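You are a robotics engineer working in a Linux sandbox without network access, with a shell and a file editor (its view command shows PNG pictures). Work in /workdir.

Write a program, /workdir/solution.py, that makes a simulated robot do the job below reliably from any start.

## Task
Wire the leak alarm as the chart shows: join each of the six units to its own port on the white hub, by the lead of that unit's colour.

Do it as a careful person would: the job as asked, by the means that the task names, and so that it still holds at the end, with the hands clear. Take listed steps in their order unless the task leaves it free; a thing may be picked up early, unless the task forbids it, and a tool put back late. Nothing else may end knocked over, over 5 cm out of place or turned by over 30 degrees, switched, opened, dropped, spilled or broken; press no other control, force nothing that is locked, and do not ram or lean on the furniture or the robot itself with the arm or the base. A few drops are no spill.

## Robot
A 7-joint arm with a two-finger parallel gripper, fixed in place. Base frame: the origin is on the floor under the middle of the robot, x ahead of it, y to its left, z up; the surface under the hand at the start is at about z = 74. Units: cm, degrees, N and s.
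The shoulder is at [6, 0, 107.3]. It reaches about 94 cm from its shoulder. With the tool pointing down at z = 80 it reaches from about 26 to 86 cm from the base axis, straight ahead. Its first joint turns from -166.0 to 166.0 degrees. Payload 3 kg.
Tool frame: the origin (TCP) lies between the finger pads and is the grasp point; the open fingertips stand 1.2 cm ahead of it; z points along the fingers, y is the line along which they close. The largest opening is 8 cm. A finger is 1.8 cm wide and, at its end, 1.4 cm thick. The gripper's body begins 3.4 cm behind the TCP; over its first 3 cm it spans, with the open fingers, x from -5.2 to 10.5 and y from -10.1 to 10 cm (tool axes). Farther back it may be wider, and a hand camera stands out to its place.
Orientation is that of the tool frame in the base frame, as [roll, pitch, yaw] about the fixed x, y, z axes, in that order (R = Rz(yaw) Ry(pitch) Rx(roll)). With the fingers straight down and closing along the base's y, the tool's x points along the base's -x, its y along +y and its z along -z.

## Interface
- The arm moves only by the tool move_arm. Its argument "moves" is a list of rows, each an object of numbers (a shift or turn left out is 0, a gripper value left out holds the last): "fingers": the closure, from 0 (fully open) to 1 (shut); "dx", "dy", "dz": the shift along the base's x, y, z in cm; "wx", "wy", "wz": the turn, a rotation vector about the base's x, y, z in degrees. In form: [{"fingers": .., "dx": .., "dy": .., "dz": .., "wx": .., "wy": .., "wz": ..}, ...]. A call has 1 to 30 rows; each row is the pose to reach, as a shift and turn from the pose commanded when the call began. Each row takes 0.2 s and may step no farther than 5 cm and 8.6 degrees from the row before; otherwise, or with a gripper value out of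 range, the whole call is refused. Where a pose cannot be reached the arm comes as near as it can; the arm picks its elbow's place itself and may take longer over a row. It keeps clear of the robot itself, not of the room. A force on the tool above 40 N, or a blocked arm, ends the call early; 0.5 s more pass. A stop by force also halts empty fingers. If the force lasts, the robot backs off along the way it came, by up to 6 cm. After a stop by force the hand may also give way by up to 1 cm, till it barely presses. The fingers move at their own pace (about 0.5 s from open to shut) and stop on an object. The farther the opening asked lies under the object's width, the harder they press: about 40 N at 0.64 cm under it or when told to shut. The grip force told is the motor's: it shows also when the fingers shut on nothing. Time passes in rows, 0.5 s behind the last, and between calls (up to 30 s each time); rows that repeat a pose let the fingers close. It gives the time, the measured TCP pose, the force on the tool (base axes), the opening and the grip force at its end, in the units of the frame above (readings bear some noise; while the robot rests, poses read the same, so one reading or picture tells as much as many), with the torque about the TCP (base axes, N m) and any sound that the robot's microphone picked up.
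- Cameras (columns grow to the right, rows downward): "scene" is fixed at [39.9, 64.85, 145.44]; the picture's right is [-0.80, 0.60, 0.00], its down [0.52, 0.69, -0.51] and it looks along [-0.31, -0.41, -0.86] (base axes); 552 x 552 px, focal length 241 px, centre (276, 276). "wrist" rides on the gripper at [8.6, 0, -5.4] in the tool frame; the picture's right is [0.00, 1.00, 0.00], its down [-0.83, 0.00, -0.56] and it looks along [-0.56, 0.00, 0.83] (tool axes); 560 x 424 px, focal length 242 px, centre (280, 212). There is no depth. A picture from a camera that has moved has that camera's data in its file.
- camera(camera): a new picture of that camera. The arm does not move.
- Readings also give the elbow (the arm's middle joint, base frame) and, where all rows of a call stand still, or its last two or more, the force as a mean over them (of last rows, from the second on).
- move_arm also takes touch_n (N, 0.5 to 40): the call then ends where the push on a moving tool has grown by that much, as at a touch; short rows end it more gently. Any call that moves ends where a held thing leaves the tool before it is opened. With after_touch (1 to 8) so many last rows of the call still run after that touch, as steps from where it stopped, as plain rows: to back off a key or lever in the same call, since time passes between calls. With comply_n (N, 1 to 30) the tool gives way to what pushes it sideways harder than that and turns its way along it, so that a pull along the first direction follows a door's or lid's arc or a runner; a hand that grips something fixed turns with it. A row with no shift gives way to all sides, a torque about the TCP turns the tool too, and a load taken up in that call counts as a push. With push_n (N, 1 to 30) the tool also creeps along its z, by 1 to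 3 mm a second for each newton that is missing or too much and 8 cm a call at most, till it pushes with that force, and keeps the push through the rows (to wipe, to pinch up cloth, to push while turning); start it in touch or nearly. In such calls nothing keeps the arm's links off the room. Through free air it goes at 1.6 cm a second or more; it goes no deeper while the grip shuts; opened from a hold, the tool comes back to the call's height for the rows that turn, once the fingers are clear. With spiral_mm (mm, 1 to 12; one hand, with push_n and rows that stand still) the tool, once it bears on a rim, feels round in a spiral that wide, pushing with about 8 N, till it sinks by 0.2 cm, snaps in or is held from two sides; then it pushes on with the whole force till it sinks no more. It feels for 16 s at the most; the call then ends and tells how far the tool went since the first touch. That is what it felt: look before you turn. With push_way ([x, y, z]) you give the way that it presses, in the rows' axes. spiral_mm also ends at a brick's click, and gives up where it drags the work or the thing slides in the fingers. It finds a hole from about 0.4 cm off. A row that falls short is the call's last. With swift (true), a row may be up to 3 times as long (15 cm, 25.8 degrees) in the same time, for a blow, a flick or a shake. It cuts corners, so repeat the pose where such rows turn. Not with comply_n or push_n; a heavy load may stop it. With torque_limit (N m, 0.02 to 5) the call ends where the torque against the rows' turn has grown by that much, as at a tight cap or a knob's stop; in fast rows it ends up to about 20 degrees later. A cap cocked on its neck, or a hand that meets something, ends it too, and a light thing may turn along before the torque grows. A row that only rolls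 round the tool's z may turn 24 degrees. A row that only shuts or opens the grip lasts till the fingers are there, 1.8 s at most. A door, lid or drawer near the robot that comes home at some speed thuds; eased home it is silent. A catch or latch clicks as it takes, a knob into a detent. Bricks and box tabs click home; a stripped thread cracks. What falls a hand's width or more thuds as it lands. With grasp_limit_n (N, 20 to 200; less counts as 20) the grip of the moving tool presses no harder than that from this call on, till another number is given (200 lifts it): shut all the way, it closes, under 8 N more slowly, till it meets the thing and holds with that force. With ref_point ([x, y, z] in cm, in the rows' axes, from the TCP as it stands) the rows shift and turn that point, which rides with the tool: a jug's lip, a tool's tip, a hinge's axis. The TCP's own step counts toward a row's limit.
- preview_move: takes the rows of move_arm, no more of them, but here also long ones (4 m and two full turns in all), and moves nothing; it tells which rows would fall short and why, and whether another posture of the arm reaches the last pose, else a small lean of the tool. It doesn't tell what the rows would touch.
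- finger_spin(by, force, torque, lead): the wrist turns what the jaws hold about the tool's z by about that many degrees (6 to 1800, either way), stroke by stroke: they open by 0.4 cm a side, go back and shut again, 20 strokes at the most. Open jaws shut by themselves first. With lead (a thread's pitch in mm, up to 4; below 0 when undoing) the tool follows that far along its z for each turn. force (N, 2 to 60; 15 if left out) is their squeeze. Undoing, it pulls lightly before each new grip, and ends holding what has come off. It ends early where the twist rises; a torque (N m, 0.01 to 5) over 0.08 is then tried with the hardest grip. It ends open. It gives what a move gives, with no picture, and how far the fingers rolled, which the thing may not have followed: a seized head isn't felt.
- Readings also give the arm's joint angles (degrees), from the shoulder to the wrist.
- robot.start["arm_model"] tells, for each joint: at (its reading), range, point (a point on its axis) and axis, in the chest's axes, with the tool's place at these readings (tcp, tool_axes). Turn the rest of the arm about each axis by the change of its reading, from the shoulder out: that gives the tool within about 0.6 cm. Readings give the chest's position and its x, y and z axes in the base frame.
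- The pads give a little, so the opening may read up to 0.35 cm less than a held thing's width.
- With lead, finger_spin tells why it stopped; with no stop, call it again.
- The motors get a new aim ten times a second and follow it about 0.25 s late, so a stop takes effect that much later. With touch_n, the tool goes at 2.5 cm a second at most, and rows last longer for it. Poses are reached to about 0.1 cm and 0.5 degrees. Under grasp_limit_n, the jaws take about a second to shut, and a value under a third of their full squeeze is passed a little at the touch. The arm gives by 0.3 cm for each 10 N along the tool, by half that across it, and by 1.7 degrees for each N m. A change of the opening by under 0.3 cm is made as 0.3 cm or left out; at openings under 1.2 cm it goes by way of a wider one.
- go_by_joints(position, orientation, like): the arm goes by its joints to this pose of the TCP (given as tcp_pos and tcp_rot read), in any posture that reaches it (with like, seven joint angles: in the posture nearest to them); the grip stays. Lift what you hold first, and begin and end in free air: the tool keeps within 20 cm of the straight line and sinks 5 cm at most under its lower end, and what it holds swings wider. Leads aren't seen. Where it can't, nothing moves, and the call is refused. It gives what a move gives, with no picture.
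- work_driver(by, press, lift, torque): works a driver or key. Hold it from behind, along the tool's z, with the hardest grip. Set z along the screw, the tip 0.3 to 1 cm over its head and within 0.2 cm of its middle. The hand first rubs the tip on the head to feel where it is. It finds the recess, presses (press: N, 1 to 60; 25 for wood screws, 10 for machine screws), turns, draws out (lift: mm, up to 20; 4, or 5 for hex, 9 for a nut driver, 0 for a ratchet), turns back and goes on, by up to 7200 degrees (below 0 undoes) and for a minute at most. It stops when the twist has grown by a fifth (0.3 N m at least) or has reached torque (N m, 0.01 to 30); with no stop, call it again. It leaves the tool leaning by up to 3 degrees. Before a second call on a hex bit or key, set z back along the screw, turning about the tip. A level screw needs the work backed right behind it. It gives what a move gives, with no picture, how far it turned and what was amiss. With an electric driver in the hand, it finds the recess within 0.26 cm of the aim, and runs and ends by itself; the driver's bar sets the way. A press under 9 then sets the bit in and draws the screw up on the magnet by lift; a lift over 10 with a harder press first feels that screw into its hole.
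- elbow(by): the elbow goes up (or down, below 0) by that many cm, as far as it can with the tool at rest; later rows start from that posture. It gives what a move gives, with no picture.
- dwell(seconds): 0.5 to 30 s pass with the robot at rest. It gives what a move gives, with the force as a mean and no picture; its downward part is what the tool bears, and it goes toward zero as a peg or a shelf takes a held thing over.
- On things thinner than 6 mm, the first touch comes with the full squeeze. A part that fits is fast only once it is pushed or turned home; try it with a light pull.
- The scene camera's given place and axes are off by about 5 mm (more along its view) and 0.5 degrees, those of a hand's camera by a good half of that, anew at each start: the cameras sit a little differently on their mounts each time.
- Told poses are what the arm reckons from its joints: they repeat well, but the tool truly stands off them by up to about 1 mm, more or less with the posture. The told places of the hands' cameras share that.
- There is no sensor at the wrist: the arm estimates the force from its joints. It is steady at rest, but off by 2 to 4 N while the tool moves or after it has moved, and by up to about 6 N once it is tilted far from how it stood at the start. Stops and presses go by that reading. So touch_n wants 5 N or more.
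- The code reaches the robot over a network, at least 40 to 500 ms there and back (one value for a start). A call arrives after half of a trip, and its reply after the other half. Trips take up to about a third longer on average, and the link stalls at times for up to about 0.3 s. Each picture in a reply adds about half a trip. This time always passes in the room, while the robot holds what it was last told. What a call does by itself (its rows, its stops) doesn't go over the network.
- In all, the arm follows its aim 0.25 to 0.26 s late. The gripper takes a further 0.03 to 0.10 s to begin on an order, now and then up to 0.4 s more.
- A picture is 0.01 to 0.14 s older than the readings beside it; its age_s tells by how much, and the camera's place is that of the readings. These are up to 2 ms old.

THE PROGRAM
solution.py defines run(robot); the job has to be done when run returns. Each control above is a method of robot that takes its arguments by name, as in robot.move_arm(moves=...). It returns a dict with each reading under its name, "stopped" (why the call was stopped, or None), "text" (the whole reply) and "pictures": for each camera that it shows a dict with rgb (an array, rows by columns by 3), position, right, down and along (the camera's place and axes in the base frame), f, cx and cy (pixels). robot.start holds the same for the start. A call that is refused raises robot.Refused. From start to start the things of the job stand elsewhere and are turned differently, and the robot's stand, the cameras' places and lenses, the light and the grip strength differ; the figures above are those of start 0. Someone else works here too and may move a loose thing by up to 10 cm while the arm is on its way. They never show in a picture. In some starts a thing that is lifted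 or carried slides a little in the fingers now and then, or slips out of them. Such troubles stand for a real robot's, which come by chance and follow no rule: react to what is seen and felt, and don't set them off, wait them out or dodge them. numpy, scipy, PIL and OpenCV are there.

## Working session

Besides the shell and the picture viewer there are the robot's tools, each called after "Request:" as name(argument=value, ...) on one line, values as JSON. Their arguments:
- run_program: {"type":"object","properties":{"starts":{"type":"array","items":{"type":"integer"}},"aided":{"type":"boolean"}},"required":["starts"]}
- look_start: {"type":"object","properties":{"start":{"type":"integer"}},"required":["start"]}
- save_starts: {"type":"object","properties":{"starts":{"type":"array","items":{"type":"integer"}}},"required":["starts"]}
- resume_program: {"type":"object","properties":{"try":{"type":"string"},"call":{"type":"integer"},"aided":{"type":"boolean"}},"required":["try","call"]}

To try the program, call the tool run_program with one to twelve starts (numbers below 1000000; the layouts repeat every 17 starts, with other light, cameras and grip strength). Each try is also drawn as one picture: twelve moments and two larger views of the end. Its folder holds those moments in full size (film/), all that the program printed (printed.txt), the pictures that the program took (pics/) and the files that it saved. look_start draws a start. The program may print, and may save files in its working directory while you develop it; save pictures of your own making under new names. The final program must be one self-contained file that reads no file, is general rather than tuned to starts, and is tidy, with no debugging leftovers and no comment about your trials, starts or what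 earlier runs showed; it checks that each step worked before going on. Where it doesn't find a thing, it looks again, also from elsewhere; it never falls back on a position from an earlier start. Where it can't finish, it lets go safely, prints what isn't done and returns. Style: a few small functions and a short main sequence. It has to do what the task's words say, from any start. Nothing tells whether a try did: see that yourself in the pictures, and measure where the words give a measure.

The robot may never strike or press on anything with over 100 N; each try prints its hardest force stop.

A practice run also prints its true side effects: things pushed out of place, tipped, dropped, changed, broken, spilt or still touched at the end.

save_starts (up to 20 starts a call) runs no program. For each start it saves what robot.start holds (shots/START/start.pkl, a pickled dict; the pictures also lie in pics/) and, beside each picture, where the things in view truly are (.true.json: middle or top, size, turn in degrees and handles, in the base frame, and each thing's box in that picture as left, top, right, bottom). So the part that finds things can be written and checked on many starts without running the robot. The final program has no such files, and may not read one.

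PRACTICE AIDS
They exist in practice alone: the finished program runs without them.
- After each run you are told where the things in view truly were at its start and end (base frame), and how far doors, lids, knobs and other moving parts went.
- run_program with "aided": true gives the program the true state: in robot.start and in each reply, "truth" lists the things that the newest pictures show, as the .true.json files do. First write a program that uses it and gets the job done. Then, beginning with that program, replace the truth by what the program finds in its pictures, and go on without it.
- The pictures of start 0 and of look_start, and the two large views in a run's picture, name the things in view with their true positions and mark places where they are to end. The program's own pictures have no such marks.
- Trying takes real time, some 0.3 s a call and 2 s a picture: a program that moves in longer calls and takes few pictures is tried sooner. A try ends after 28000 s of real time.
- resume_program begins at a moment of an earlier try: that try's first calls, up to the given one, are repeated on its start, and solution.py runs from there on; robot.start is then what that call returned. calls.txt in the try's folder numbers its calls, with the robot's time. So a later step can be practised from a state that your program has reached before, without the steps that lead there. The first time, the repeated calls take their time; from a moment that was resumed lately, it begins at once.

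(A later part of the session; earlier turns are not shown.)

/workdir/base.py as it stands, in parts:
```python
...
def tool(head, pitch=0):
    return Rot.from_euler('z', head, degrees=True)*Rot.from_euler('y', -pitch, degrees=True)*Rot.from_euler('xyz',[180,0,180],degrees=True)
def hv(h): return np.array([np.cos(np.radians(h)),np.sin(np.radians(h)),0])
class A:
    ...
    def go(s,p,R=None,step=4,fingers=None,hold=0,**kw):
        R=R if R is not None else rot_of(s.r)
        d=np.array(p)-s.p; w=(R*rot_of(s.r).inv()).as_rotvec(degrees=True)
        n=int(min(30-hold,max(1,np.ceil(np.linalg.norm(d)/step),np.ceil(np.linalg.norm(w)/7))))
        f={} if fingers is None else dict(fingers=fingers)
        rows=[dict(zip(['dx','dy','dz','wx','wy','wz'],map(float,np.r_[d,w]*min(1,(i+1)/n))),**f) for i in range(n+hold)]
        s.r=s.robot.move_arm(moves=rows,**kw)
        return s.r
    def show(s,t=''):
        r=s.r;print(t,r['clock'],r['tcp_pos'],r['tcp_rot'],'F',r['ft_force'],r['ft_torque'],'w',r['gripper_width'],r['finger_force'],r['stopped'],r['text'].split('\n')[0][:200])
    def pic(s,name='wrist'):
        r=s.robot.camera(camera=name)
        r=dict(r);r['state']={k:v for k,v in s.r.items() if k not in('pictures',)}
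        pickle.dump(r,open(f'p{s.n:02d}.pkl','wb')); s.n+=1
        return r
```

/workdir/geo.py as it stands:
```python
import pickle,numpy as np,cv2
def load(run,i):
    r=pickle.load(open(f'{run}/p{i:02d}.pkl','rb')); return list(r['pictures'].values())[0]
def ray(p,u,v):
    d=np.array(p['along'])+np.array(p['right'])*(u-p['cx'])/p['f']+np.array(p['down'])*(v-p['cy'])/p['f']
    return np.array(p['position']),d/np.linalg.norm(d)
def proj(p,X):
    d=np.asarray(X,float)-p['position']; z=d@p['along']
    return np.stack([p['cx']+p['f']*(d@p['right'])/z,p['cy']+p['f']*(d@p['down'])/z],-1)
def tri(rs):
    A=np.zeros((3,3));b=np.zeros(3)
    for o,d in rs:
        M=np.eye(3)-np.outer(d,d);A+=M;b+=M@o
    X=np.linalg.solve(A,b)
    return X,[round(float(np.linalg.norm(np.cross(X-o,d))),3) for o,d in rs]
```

```bash
cd /workdir; cat > st.py <<'E'
import sys,pickle,glob,cv2,numpy as np
run=sys.argv[1]; idx=[int(i) for i in sys.argv[3:]]
ims=[]
for i in idx:
    r=pickle.load(open(f'{run}/p{i:02d}.pkl','rb'));im=list(r['pictures'].values())[0]['rgb']
    if im.shape[0]>424: im=np.pad(im[-424:],((0,0),(0,8),(0,0)))
    im=im.copy();cv2.putText(im,str(i),(5,20),0,.7,(255,0,255),2);ims.append(im)
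c=int(sys.argv[2])
while len(ims)%c: ims.append(ims[0]*0)
cv2.imwrite('v/a.png',np.vstack([np.hstack(ims[i:i+c]) for i in range(0,len(ims),c)])[:,:,::-1])
E
python3 - <<'E'
import pickle
for i in range(3):
    s=pickle.load(open(f'runs/004_start0/p{i:02d}.pkl','rb'))['state'];print(s['tcp_pos'],s['tcp_rot'],s['stopped'])
E
python3 st.py runs/004_start0 3 0 2 3 4 5 6 8 9 10 11 12 13
```

```text
[51.07, 45.9, 81.43] [-179.7, -16.4, -149.8] stopped in row 5: the force on the tool passed its limit at 134 N (the readings are from after the stop); the commanded pose is now the measured one
[49.43, 47.36, 81.37] [179.5, -15.4, -142.6] stopped in row 4: the force on the tool passed its limit at 40 N (the readings are from after the stop); the commanded pose is now the measured one
[47.89, 43.79, 79.61] [-179.5, 24.6, -150.1] None
```

View /workdir/v/a.png

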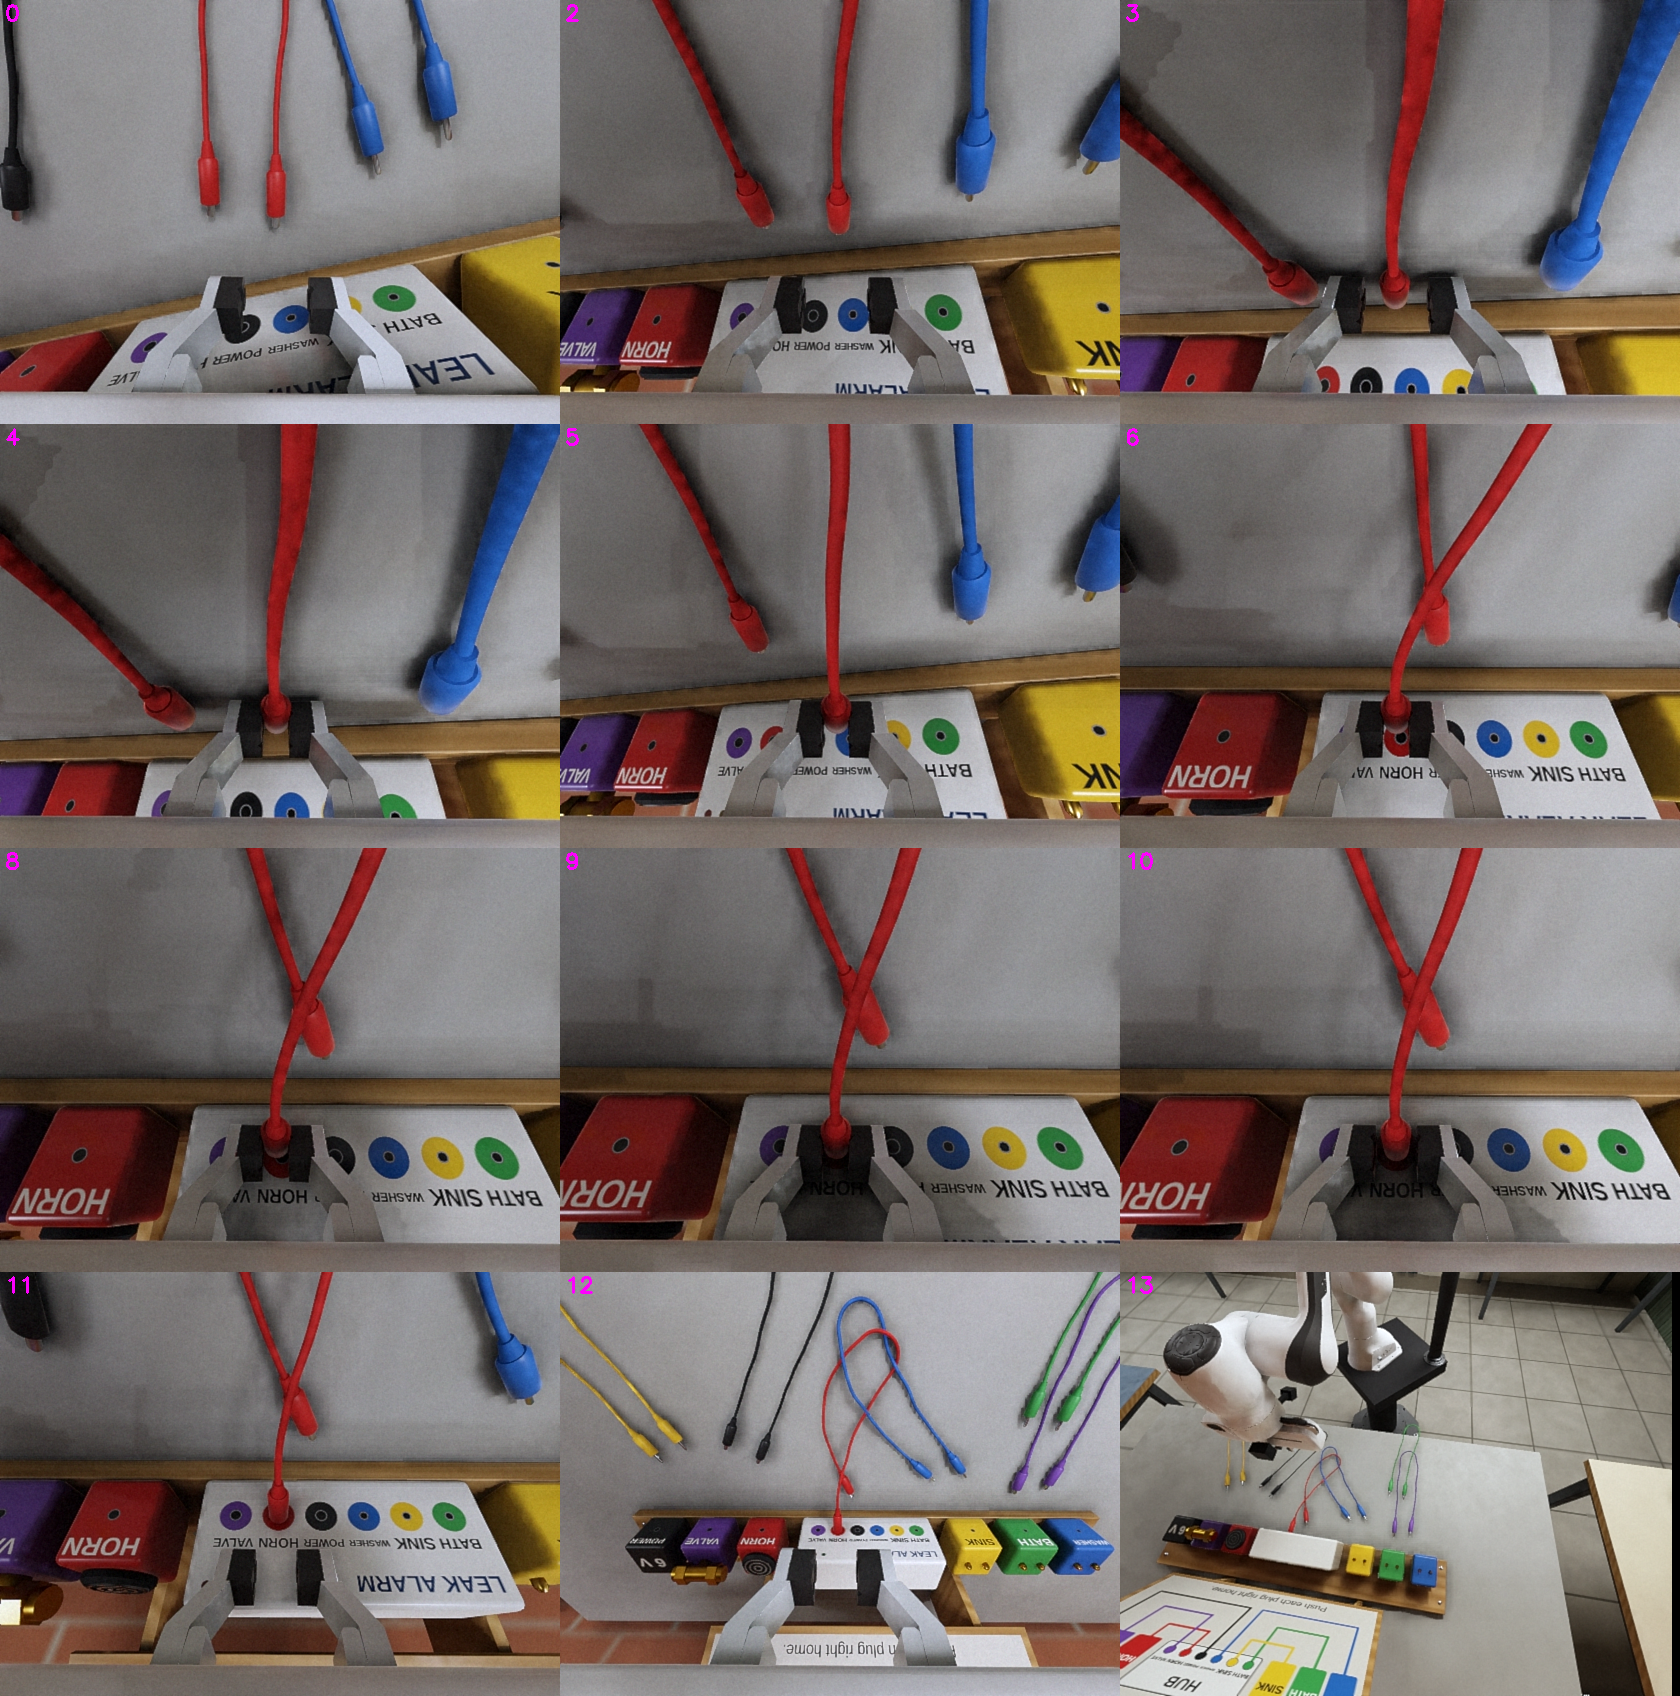

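```bash
cd /workdir
cp base.py solution.py; cat >> solution.py <<'E'
def run(robot):
    a=A(robot)
    T=[t for t in robot.start['truth'] if t['name']=='green plug'] if isinstance(robot.start['truth'],list) else None
    print(T)
    t=T[0];P=np.array(t['centre']);ph=t['yaw']+90
    a.go(P+[0,0,20],tool(ph,25),fingers=0.65)
    a.go(P+[0,0,5]-.7*hv(ph),tool(ph,25))
    a.go(P+[0,0,.95]-.7*hv(ph),tool(ph,25),step=1);a.show('down')
    a.go(a.p,fingers=1,hold=4);a.show('shut')
    for dz in (5,7,8,10,15):
        a.go(a.p+[0,0,dz],step=2);a.show('up');a.pic('scene')
    a.go(a.p-[0,0,15],step=2);a.pic('scene')
    a.go(a.p-[0,0,15],step=2);a.pic('scene')
    a.go(a.p-[0,0,11],step=2);a.pic('scene')
E
```

```text
(no output)
```

Request:
run_program(starts=[16], aided=true)

```text
start 16: the program ran to its end; ended at 25 s after 20 calls; force stops 0; side effects: leak green lead a is still touched; picture: runs/005_start16/film.png
truly, at the start (base frame, cm): blue lead middle [26.8, 40.0, 74.4]; blue plug middle [38.5, 46.1, 74.7], turned -71.0 degrees; blue plug middle [40.0, 41.9, 74.7], turned -70.0 degrees; green lead middle [12.6, 49.5, 74.2]; green plug middle [17.4, 61.8, 74.6], turned -31.0 degrees; green plug middle [21.2, 59.6, 74.6], turned -31.0 degrees; yellow lead middle [42.3, 5.6, 74.0]; yellow plug middle [51.9, 14.7, 74.6], turned -55.0 degrees; yellow plug middle [54.4, 11.1, 74.6], turned -55.0 degrees; red lead middle [34.5, 28.4, 74.2]; red plug middle [44.7, 36.6, 74.6], turned -61.0 degrees; red plug middle [46.9, 32.7, 74.6], turned -61.0 degrees; purple lead middle [29.9, 38.5, 74.3]; purple plug middle [30.0, 51.4, 74.6], turned -9.0 degrees; purple plug middle [34.1, 50.8, 74.6], turned -16.0 degrees; black lead middle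 [42.4, 22.8, 74.2]
truly, at the end (base frame, cm): blue plug middle [38.5, 46.1, 74.7], turned -71.0 degrees; blue plug middle [40.0, 41.9, 74.7], turned -70.0 degrees; green lead middle [9.4, 50.9, 75.0]; green plug middle [17.5, 61.8, 78.7], turned -31.0 degrees; green plug middle [17.4, 58.4, 74.6], turned -16.0 degrees; yellow lead middle [42.3, 5.6, 74.0]; yellow plug middle [51.9, 14.7, 74.6], turned -55.0 degrees; red lead middle [34.5, 28.4, 74.2]; red plug middle [44.7, 36.6, 74.6], turned -61.0 degrees; red plug middle [46.9, 32.7, 74.6], turned -61.0 degrees; purple plug middle [34.1, 50.8, 74.6], turned -16.0 degrees; black lead middle [42.4, 22.8, 74.2]; black plug middle [51.6, 32.0, 74.6], turned -55.0 degrees; black plug middle [54.1, 28.4, 74.6], turned -55.0 degrees
[{'name': 'green plug', 'centre': [17.4, 61.8, 74.6], 'size': [1.2, 1.2, 5.3], 'yaw': -31.0, 'tilt': 90, 'foot_top_z': [74.0, 75.2]}, {'name': 'green plug', 'centre': [21.2, 59.6, 74.6], 'size': [1.2, 1.2, 5.3], 'yaw': -31.0, 'tilt': 90, 'foot_top_z': [74.0, 75.2]}]
down 6.0 [17.05, 61.14, 75.5] [180.0, 25.1, -121.0] F [2.0, -1.0, 2.0] [-0.14, 0.07, 0.18] w 2.77 0.0 None clock: 6.0
shut 7.9 [17.01, 61.14, 75.48] [179.9, 24.8, -121.0] F [2.3, -2.2, 2.2] [0.05, 0.11, 0.28] w 1.1 27.1 None clock: 7.9
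up 9.2 [16.99, 61.08, 80.48] [179.9, 24.7, -121.1] F [1.1, -1.1, 0.2] [0.0, -0.01, 0.03] w 1.1 26.4 None clock: 9.2
up 10.9 [17.03, 61.12, 87.53] [179.9, 24.8, -121.1] F [2.1, -1.6, 2.2] [-0.02, 0.06, 0.22] w 1.1 27.1 None clock: 10.9
up 12.7 [17.05, 61.09, 95.57] [179.9, 24.8, -121.1] F [1.7, -0.3, 1.0] [-0.19, 0.09, 0.04] w 1.1 26.7 None clock: 12.7
up 14.7 [16.99, 61.11, 105.55] [179.9, 24.8, -121.0] F [2.5, -0.6, 0.5] [-0.13, 0.06, 0.16] w 1.1 26.8 None clock: 14.7
up 17.3 [17.01, 61.1, 120.45] [179.9, 24.7, -121.0] F [2.7, -2.9, 2.7] [0.08, 0.22, 0.19] w 1.1 26.8 None clock: 17.3
```

```bash
cd /workdir; python3 - <<'E'
from geo import *
ims=[load('runs/005_start16',i)['rgb'][100:540,60:420] for i in range(8)]
cv2.imwrite('v/a.png',np.vstack([np.hstack(ims[:4]),np.hstack(ims[4:])])[:,:,::-1])
E
python3 -c "
import cv2;print(cv2.imread('runs/005_start16/film.png').shape, cv2.imread('runs/005_start16/film/00_0s.png').shape)"
```

```text
(1000, 1280, 3) (400, 640, 3)
```

View /workdir/v/a.png

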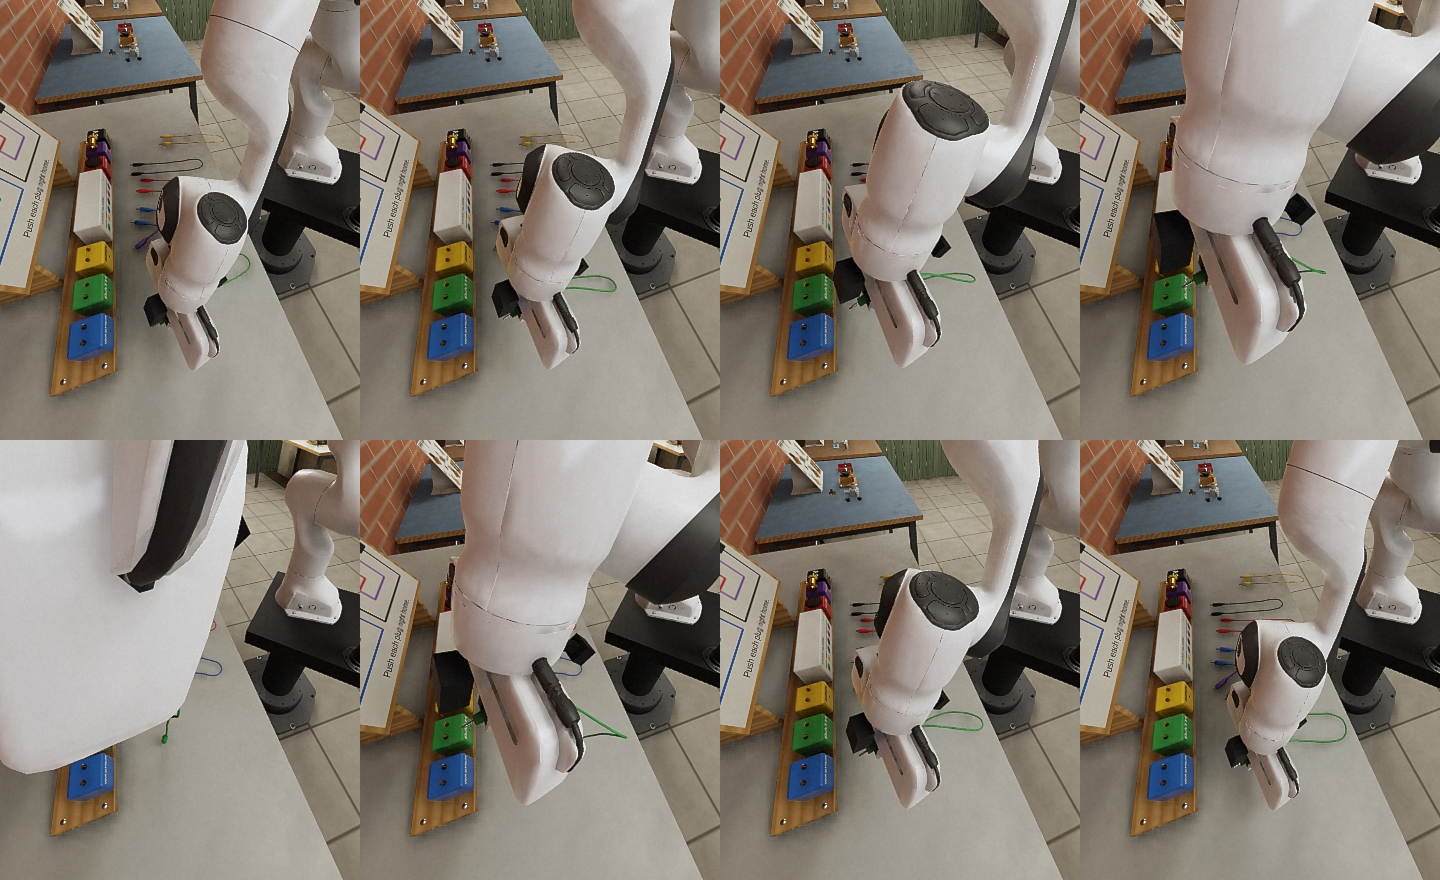

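View /workdir/runs/005_start16/film.png

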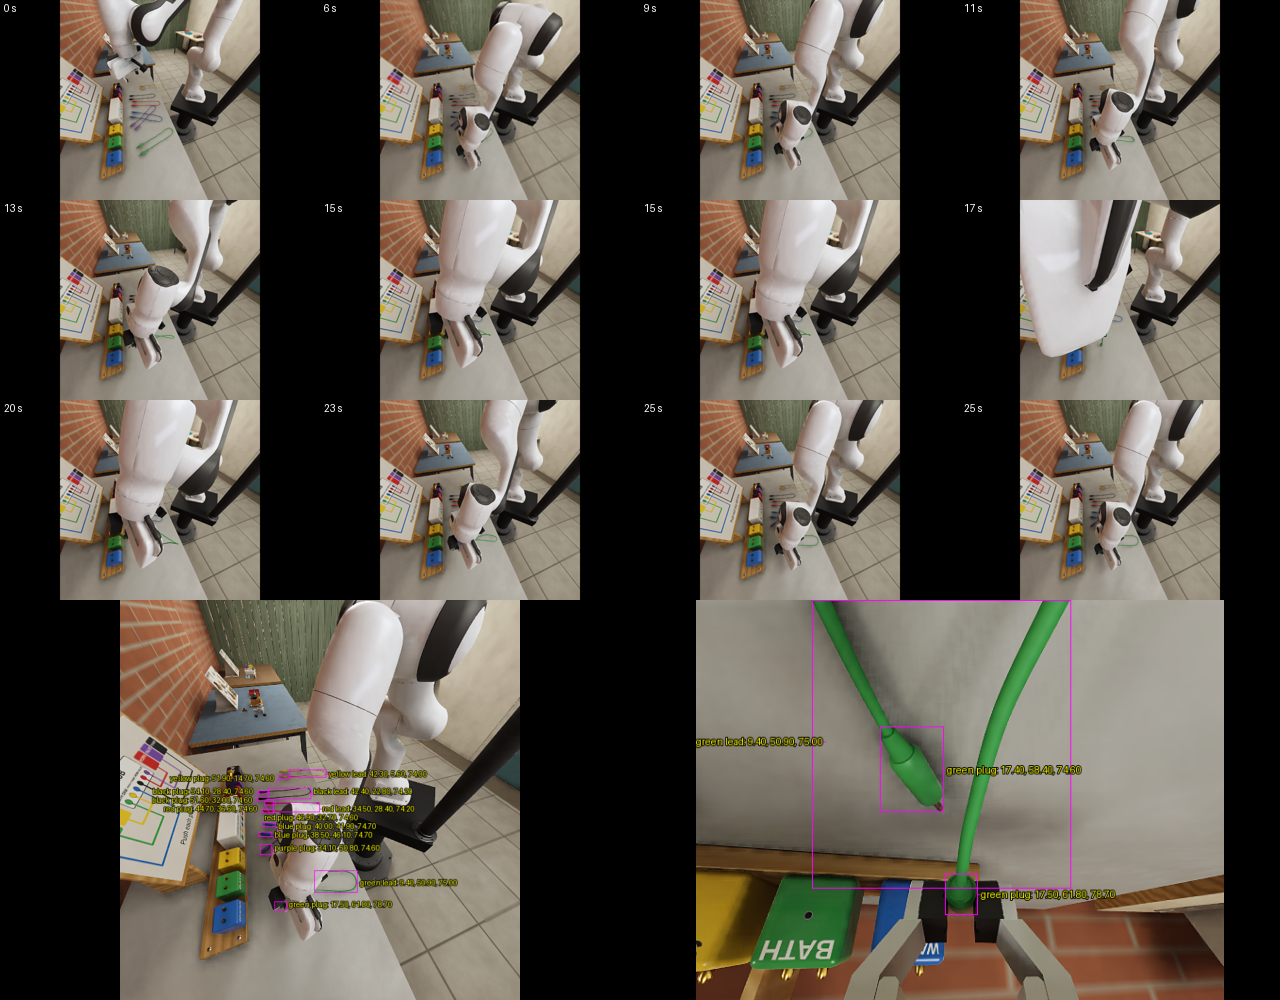

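Request:
save_starts(starts=[17,18,19,20,21,22,23,24,25,26,27,28,29,30,31,32,33,34,35,36])

```text
shots/17: start.pkl, pics/000_scene.true.json, pics/000_wrist.true.json
shots/18: start.pkl, pics/000_scene.true.json, pics/000_wrist.true.json
shots/19: start.pkl, pics/000_scene.true.json, pics/000_wrist.true.json
shots/20: start.pkl, pics/000_scene.true.json, pics/000_wrist.true.json
shots/21: start.pkl, pics/000_scene.true.json, pics/000_wrist.true.json
shots/22: start.pkl, pics/000_scene.true.json, pics/000_wrist.true.json
shots/23: start.pkl, pics/000_scene.true.json, pics/000_wrist.true.json
shots/24: start.pkl, pics/000_scene.true.json, pics/000_wrist.true.json
shots/25: start.pkl, pics/000_scene.true.json, pics/000_wrist.true.json
shots/26: start.pkl, pics/000_scene.true.json, pics/000_wrist.true.json
shots/27: start.pkl, pics/000_scene.true.json, pics/000_wrist.true.json
shots/28: start.pkl, pics/000_scene.true.json, pics/000_wrist.true.json
shots/29: start.pkl, pics/000_scene.true.json, pics/000_wrist.true.json
shots/30: start.pkl, pics/000_scene.true.json, pics/000_wrist.true.json
shots/31: start.pkl, pics/000_scene.true.json, pics/000_wrist.true.json
shots/32: start.pkl, pics/000_scene.true.json, pics/000_wrist.true.json
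shots/33: start.pkl, pics/000_scene.true.json, pics/000_wrist.true.json
shots/34: start.pkl, pics/000_scene.true.json, pics/000_wrist.true.json
shots/35: start.pkl, pics/000_scene.true.json, pics/000_wrist.true.json
shots/36: start.pkl, pics/000_scene.true.json, pics/000_wrist.true.json
```

```bash
cd /workdir
python3 - <<'E'
import pickle,numpy as np,cv2
ims=[]
for i in range(36):
    s=pickle.load(open(f'shots/{i}/start.pkl','rb'));w=s['pictures']['wrist']
    ims.append(cv2.resize(w['rgb'],None,fx=.5,fy=.5,interpolation=cv2.INTER_AREA))
    from scipy.spatial.transform import Rotation as R
    r=R.from_euler('xyz',s['tcp_rot'],degrees=True).inv()
    if i%4==0: print(i,r.apply(w['position']-np.array(s['tcp_pos'])).round(2),r.apply(w['along']).round(3),w['f'],s['tcp_pos'],s['pictures']['scene']['position'])
cv2.imwrite('v/a.png',np.vstack([np.hstack(ims[i:i+6]) for i in range(0,36,6)])[:,:,::-1])
E
```

```text
0 [ 8.56 -0.   -5.49] [-0.564 -0.     0.826] 242.5 [6.91, 44.22, 112.61] [ 39.9   64.85 145.44]
4 [ 8.68 -0.04 -5.49] [-0.562  0.001  0.827] 242.5 [36.83, 13.31, 109.11] [ 39.94  64.83 145.43]
8 [ 8.55 -0.01 -5.46] [-0.562  0.001  0.827] 242.5 [36.0, 42.89, 107.45] [ 39.98 -49.68 129.58]
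12 [ 8.56  0.07 -5.51] [-0.563  0.001  0.826] 242.5 [23.46, 45.21, 112.97] [  5.17  64.93 129.44]
16 [ 8.59 -0.1  -5.51] [-0.561 -0.001  0.828] 242.5 [37.06, 36.22, 105.19] [  5.11  64.79 129.48]
20 [ 8.54  0.03 -5.49] [-0.562 -0.001  0.827] 242.5 [39.12, 32.98, 105.61] [  5.2   49.88 129.47]
24 [ 8.62 -0.09 -5.53] [-0.563 -0.001  0.826] 242.5 [38.41, 12.96, 110.17] [  5.16  64.78 129.51]
28 [ 8.74 -0.01 -5.5 ] [-0.563 -0.002  0.826] 242.5 [13.71, 43.23, 107.09] [ 22.04  64.85 129.42]
32 [ 8.67  0.04 -5.49] [-0.562  0.002  0.827] 242.5 [49.8, -0.15, 111.61] [ 22.12  64.8  145.47]
```

View /workdir/v/a.png

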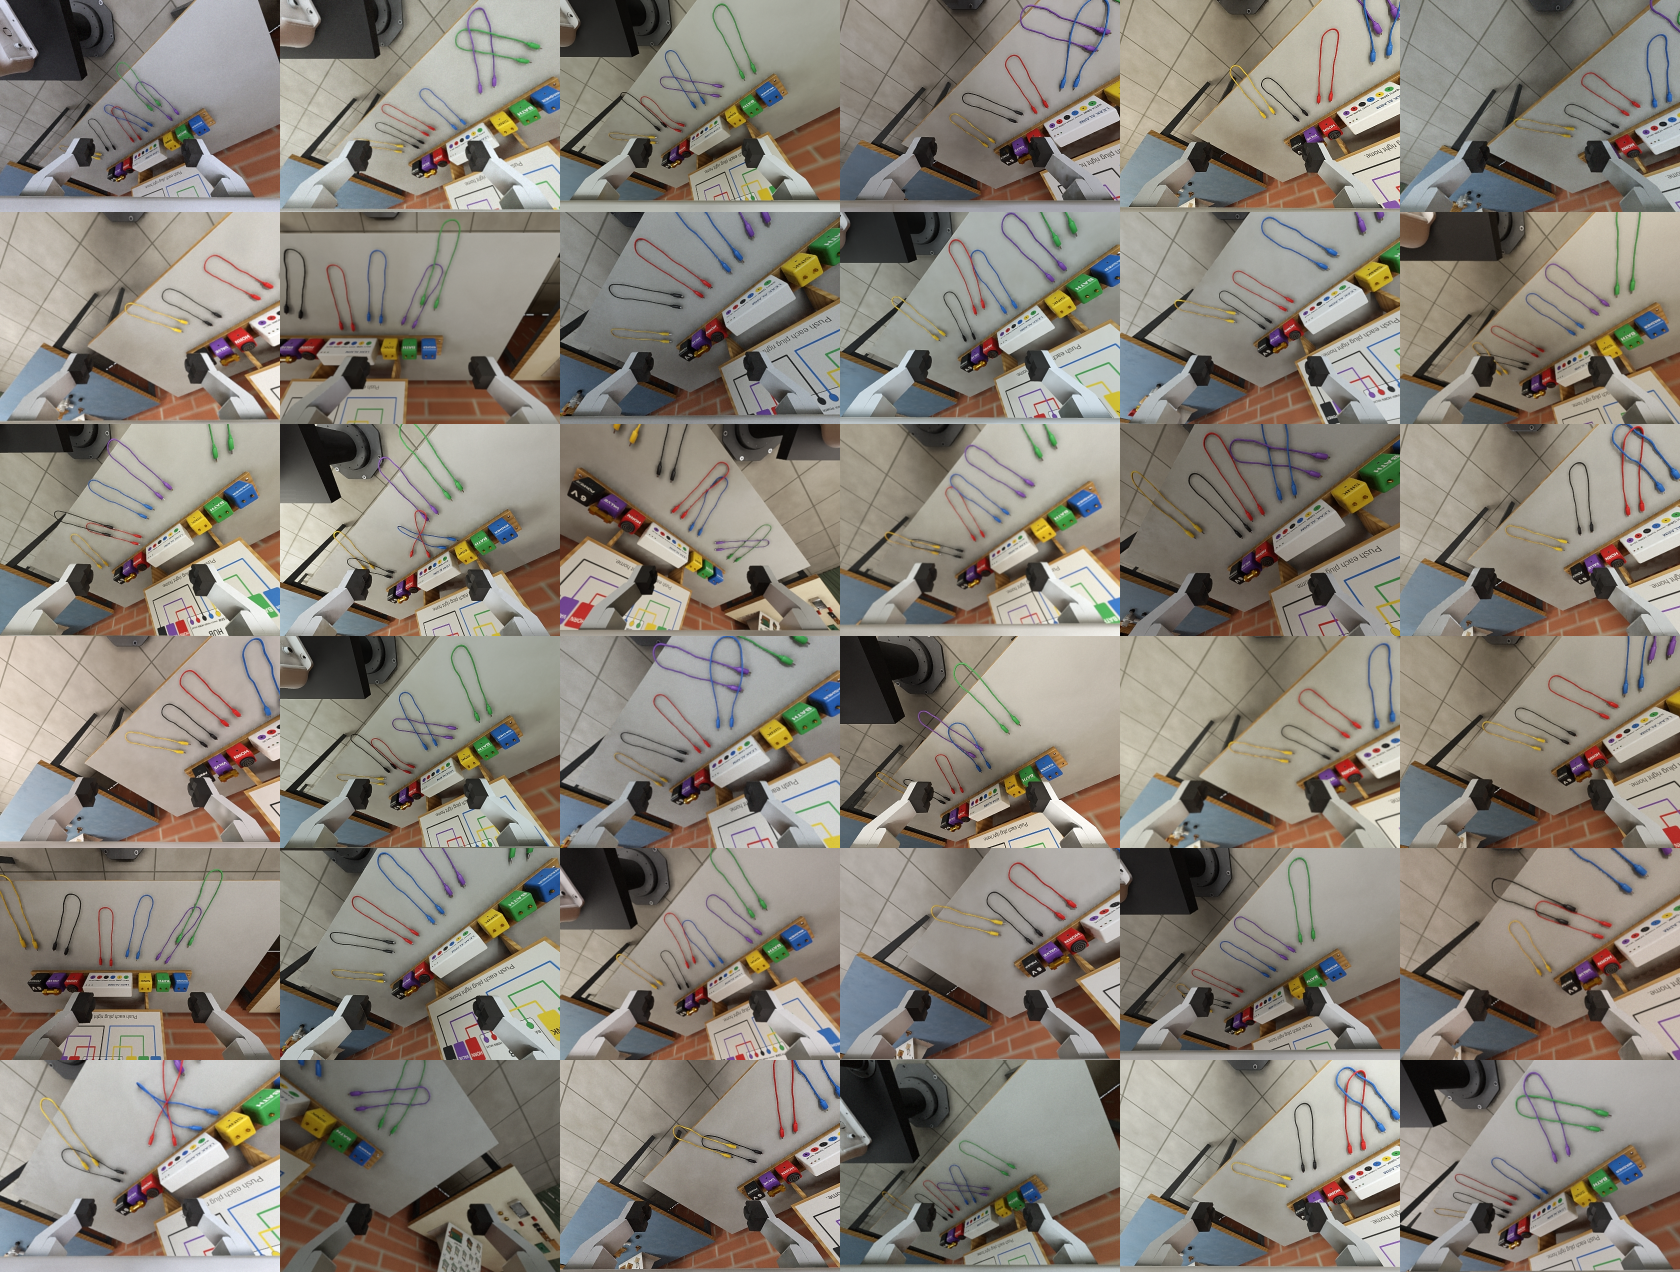

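```bash
cd /workdir; cat > core.py <<'E'
import itertools

import cv2
import numpy as np
from scipy import ndimage
from scipy.optimize import least_squares
from scipy.spatial.transform import Rotation

HUES = {"red": 358, "yellow": 48, "green": 130, "blue": 214, "purple": 274}
COLOURS = [*HUES, "black"]
TABLE = 74.0
PORT_HEIGHT, PORT_PITCH, RING_RADIUS = 4.8, 2.8, 1.05
UP = np.array([0.0, 0.0, 1.0])

def way(heading):
    return np.array([np.cos(np.radians(heading)), np.sin(np.radians(heading)), 0.0])

def bearing(vector):
    return np.degrees(np.arctan2(vector[1], vector[0]))

def wrap(angle):
    return (angle + 180) % 360 - 180

class View:
    def __init__(self, picture):
        self.told = np.array(picture["position"]), np.column_stack([picture[k] for k in ("right", "down", "along")])
        self.place, self.axes = self.told
        self.f, self.centre = picture["f"], np.array([picture["cx"], picture["cy"]]) - 0.5
        rgb = picture["rgb"].astype(np.float32)
        white = np.median(rgb[:270].reshape(-1, 3), axis=0)
        self.rgb = rgb / white

    def remount(self, mount):
        place, axes = self.told
        self.place, self.axes = place + axes @ mount[:3], axes @ Rotation.from_rotvec(mount[3:], degrees=True).as_matrix()
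        return self

    def project(self, points):
        local = (points - self.place) @ self.axes
        return self.centre + self.f * local[..., :2] / np.maximum(local[..., 2:], 0.1)

    def cast(self, pixels, point, normal):
        flat = (np.asarray(pixels) - self.centre) / self.f
        rays = flat @ self.axes[:, :2].T + self.axes[:, 2]
        return self.place + rays * (((point - self.place) @ normal) / (rays @ normal))[..., None]

    def sample(self, points, image=None):
        uv = self.project(points).astype(np.float32)
        return cv2.remap(self.rgb if image is None else image, uv[..., 0], uv[..., 1], cv2.INTER_LINEAR, borderValue=(np.nan,) * 4)

def paint(rgb):
    hue, saturation, value = cv2.split(cv2.cvtColor(cv2.GaussianBlur(rgb, (0, 0), 0.6), cv2.COLOR_RGB2HSV))
    masks = {name: (abs(wrap(hue - h)) < 24) & (saturation > 0.3) & (value > 0.25) for name, h in HUES.items()}
    masks["black"] = (value < 0.55) & (saturation < 0.3)
    return masks

def spot_ports(view):
    """Six blobs of six colours in a row at the ports' pitch, left to right, or None."""
    blobs = []
    for name, mask in paint(view.rgb).items():
        _, _, stats, middles = cv2.connectedComponentsWithStats(mask.astype(np.uint8))
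        for (_, _, w, h, area), middle in zip(stats[1:], middles[1:]):
            point = view.cast(middle, (TABLE + PORT_HEIGHT) * UP, UP)
            scale = (point - view.place) @ view.axes[:, 2] / view.f
            if scale > 0 and 0.5 < area * scale**2 < 6 and max(w, h) * scale < 4:
                blobs.append((name, point))
    best, found = 0.6, None
    points = np.array([point for _, point in blobs])
    for left, right in itertools.permutations(points, 2):
        if abs(np.linalg.norm(right - left) / PORT_PITCH - 5) < 0.5 and np.cross(right - view.place, left - view.place)[2] > 0:
            gaps = np.linalg.norm(np.linspace(left, right, 6)[:, None] - points, axis=2)
            row = dict(blobs[i] for i in gaps.argmin(axis=1))
            if len(row) == 6 and gaps.min(axis=1).max() < best:
                best, found = gaps.min(axis=1).max(), row
    return found
E
python3 - <<'E'
from core import *
import pickle
for i in range(37):
    s=pickle.load(open(f'shots/{i}/start.pkl','rb'));v=View(s['pictures']['wrist'])
    r=spot_ports(v)
    if r:
        P=np.array(list(r.values()));print(i,i%17,''.join(k[0] if k!='black' else 'k' for k in r),P.mean(0).round(1),round(bearing(P[0]-P[-1])-90,1),np.linalg.norm(P[0]-P[-1]).round(2))
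    else: print(i,None,end='; ')
E
```

```text
0 0 gybkrp [54.4 46.8 78.8] 45.2 13.99
1 1 gybkrp [47.1 54.1 78.8] 44.7 14.05
2 2 gybkrp [46.7 46.4 78.8] 44.7 13.84
3 3 gybkrp [57.2 43.3 78.8] 45.1 13.89
4 4 gybkrp [50.7 50.4 78.8] 44.6 14.04
5 None; 6 None; 7 7 gybkrp [66.6 -0.6 78.8] -0.1 14.23
8 8 gybkrp [43.4 57.2 78.8] 45.1 13.84
9 9 gybkrp [36.  57.6 78.8] 44.7 13.95
10 10 gybkrp [50.6 43.6 78.8] 44.5 14.11
11 11 gybkrp [54.4 47.2 78.8] 44.8 14.08
12 12 gybkrp [47.1 54.7 78.8] 45.4 14.19
13 13 gybkrp [44.3 57.5 78.8] 45.0 14.16
14 14 gybkrp [ 43.3 -50.2  78.8] -44.8 13.81
15 15 gybkrp [57.4 43.4 78.8] 45.6 13.91
16 16 gybkrp [47.6 47.2 78.8] 45.0 14.32
17 0 gybkrp [54.2 47.9 78.8] 45.2 14.08
18 None; 19 2 gybkrp [47.7 46.6 78.8] 45.7 14.26
20 3 gybkrp [58.2 43.3 78.8] 44.8 14.1
21 4 gybkrp [51.4 50.6 78.8] 44.9 14.14
22 None; 23 6 gybkrp [50.8 58.2 78.8] 44.9 14.14
24 7 gybkrp [66.8 -0.1 78.8] 0.1 14.12
25 8 gybkrp [43.6 58.  78.8] 44.7 14.42
26 9 gybkrp [36.7 58.  78.8] 45.1 14.06
27 None; 28 11 gybkrp [53.7 46.5 78.8] 45.1 13.9
29 12 gybkrp [47.  54.1 78.8] 45.7 13.72
30 13 gybkrp [43.6 57.2 78.8] 44.9 13.75
31 None; 32 None; 33 16 gybkrp [47.4 46.7 78.8] 45.1 13.92
34 0 gybkrp [54.9 47.1 78.8] 45.0 14.0
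35 1 gybkrp [47.6 54.2 78.8] 45.1 14.2
36 2 gybkrp [46.5 47.5 78.8] 45.1 14.11
```

```bash
cd /workdir; cat > exp1.py <<'E'

import pickle
def attitude(heading, tilt, roll=0.0):
    return Rotation.from_euler("ZXY", [heading, roll, 180 - tilt], degrees=True)

class Arm:
    def __init__(self, robot):
        self.robot, self.now = robot, robot.start
        self.n=0
    @property
    def place(self): return np.array(self.now["tcp_pos"])
    @property
    def turn(self): return Rotation.from_euler("xyz", self.now["tcp_rot"], degrees=True)
    def go(s,p,R=None,step=4,fingers=None,hold=1,**kw):
        R=R if R is not None else s.turn
        d=np.array(p)-s.place; w=(R*s.turn.inv()).as_rotvec(degrees=True)
        n=int(min(30-hold,max(1,np.ceil(np.linalg.norm(d)/step),np.ceil(np.linalg.norm(w)/7))))
        f={} if fingers is None else dict(fingers=fingers)
        rows=[dict(zip(['dx','dy','dz','wx','wy','wz'],map(float,np.r_[d,w]*min(1,(i+1)/n))),**f) for i in range(n+hold)]
        s.now=s.robot.move_arm(moves=rows,**kw)
        if s.now['stopped'] or np.linalg.norm(s.place-p)>.3: s.show('!!')
    def show(s,t=''):
        r=s.now;print(t,r['clock'],r['tcp_pos'],r['tcp_rot'],'F',r['ft_force'],'w',r['gripper_width'],r['finger_force'],r['stopped'])
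    def look(s,name='wrist'):
        r=dict(s.robot.camera(camera=name));r['state']={k:v for k,v in s.now.items() if k not in('pictures',)}
        pickle.dump(r,open(f'p{s.n:02d}.pkl','wb')); s.n+=1
        return View(r['pictures'][name])

def find_hub(a):
    sh=np.array([6,0,0.]); az0=bearing(a.place-sh)
    ports=spot_ports(View(a.robot.start['pictures']['wrist']))
    for d in (0,-40,40,-80,80):
        if ports: break
        az=az0+d*np.sign(az0)
        a.go(sh+38*way(az)+105*UP,attitude(az,15)); ports=spot_ports(a.look())
    P=np.array(list(ports.values()))
    return P.mean(0),bearing(P[0]-P[-1])-90
E
cat core.py exp1.py > solution.py; cat >> solution.py <<'E'
def run(robot):
    a=Arm(robot)
    c,h=find_hub(a); n,u=way(h),way(h+90); c[2]=0
    pickle.dump((c,h,a.n),open('hub.pkl','wb'))
    def at(x,y,z,dh,t,r=0): a.go(c+x*n+y*u+z*UP,attitude(h+dh,t,r)); a.look()
    at(-12,0,104,0,-10)
    at(-6,0,90,0,0)
    at(-9,10,87,-30,20)
    at(-7,22,86,0,25)
    at(-8,0,83,0,25)
    at(-7,-22,86,0,25)
    at(-9,-10,87,30,20)
    at(-12,0,92,0,40)
    at(-12,-30,102,0,-10)
    at(-12,30,102,0,-10)
E
python3 -c "
from solution import *
print(attitude(30,25).as_euler('xyz',degrees=True))"
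```

```text
[ 180.   25. -150.]
```

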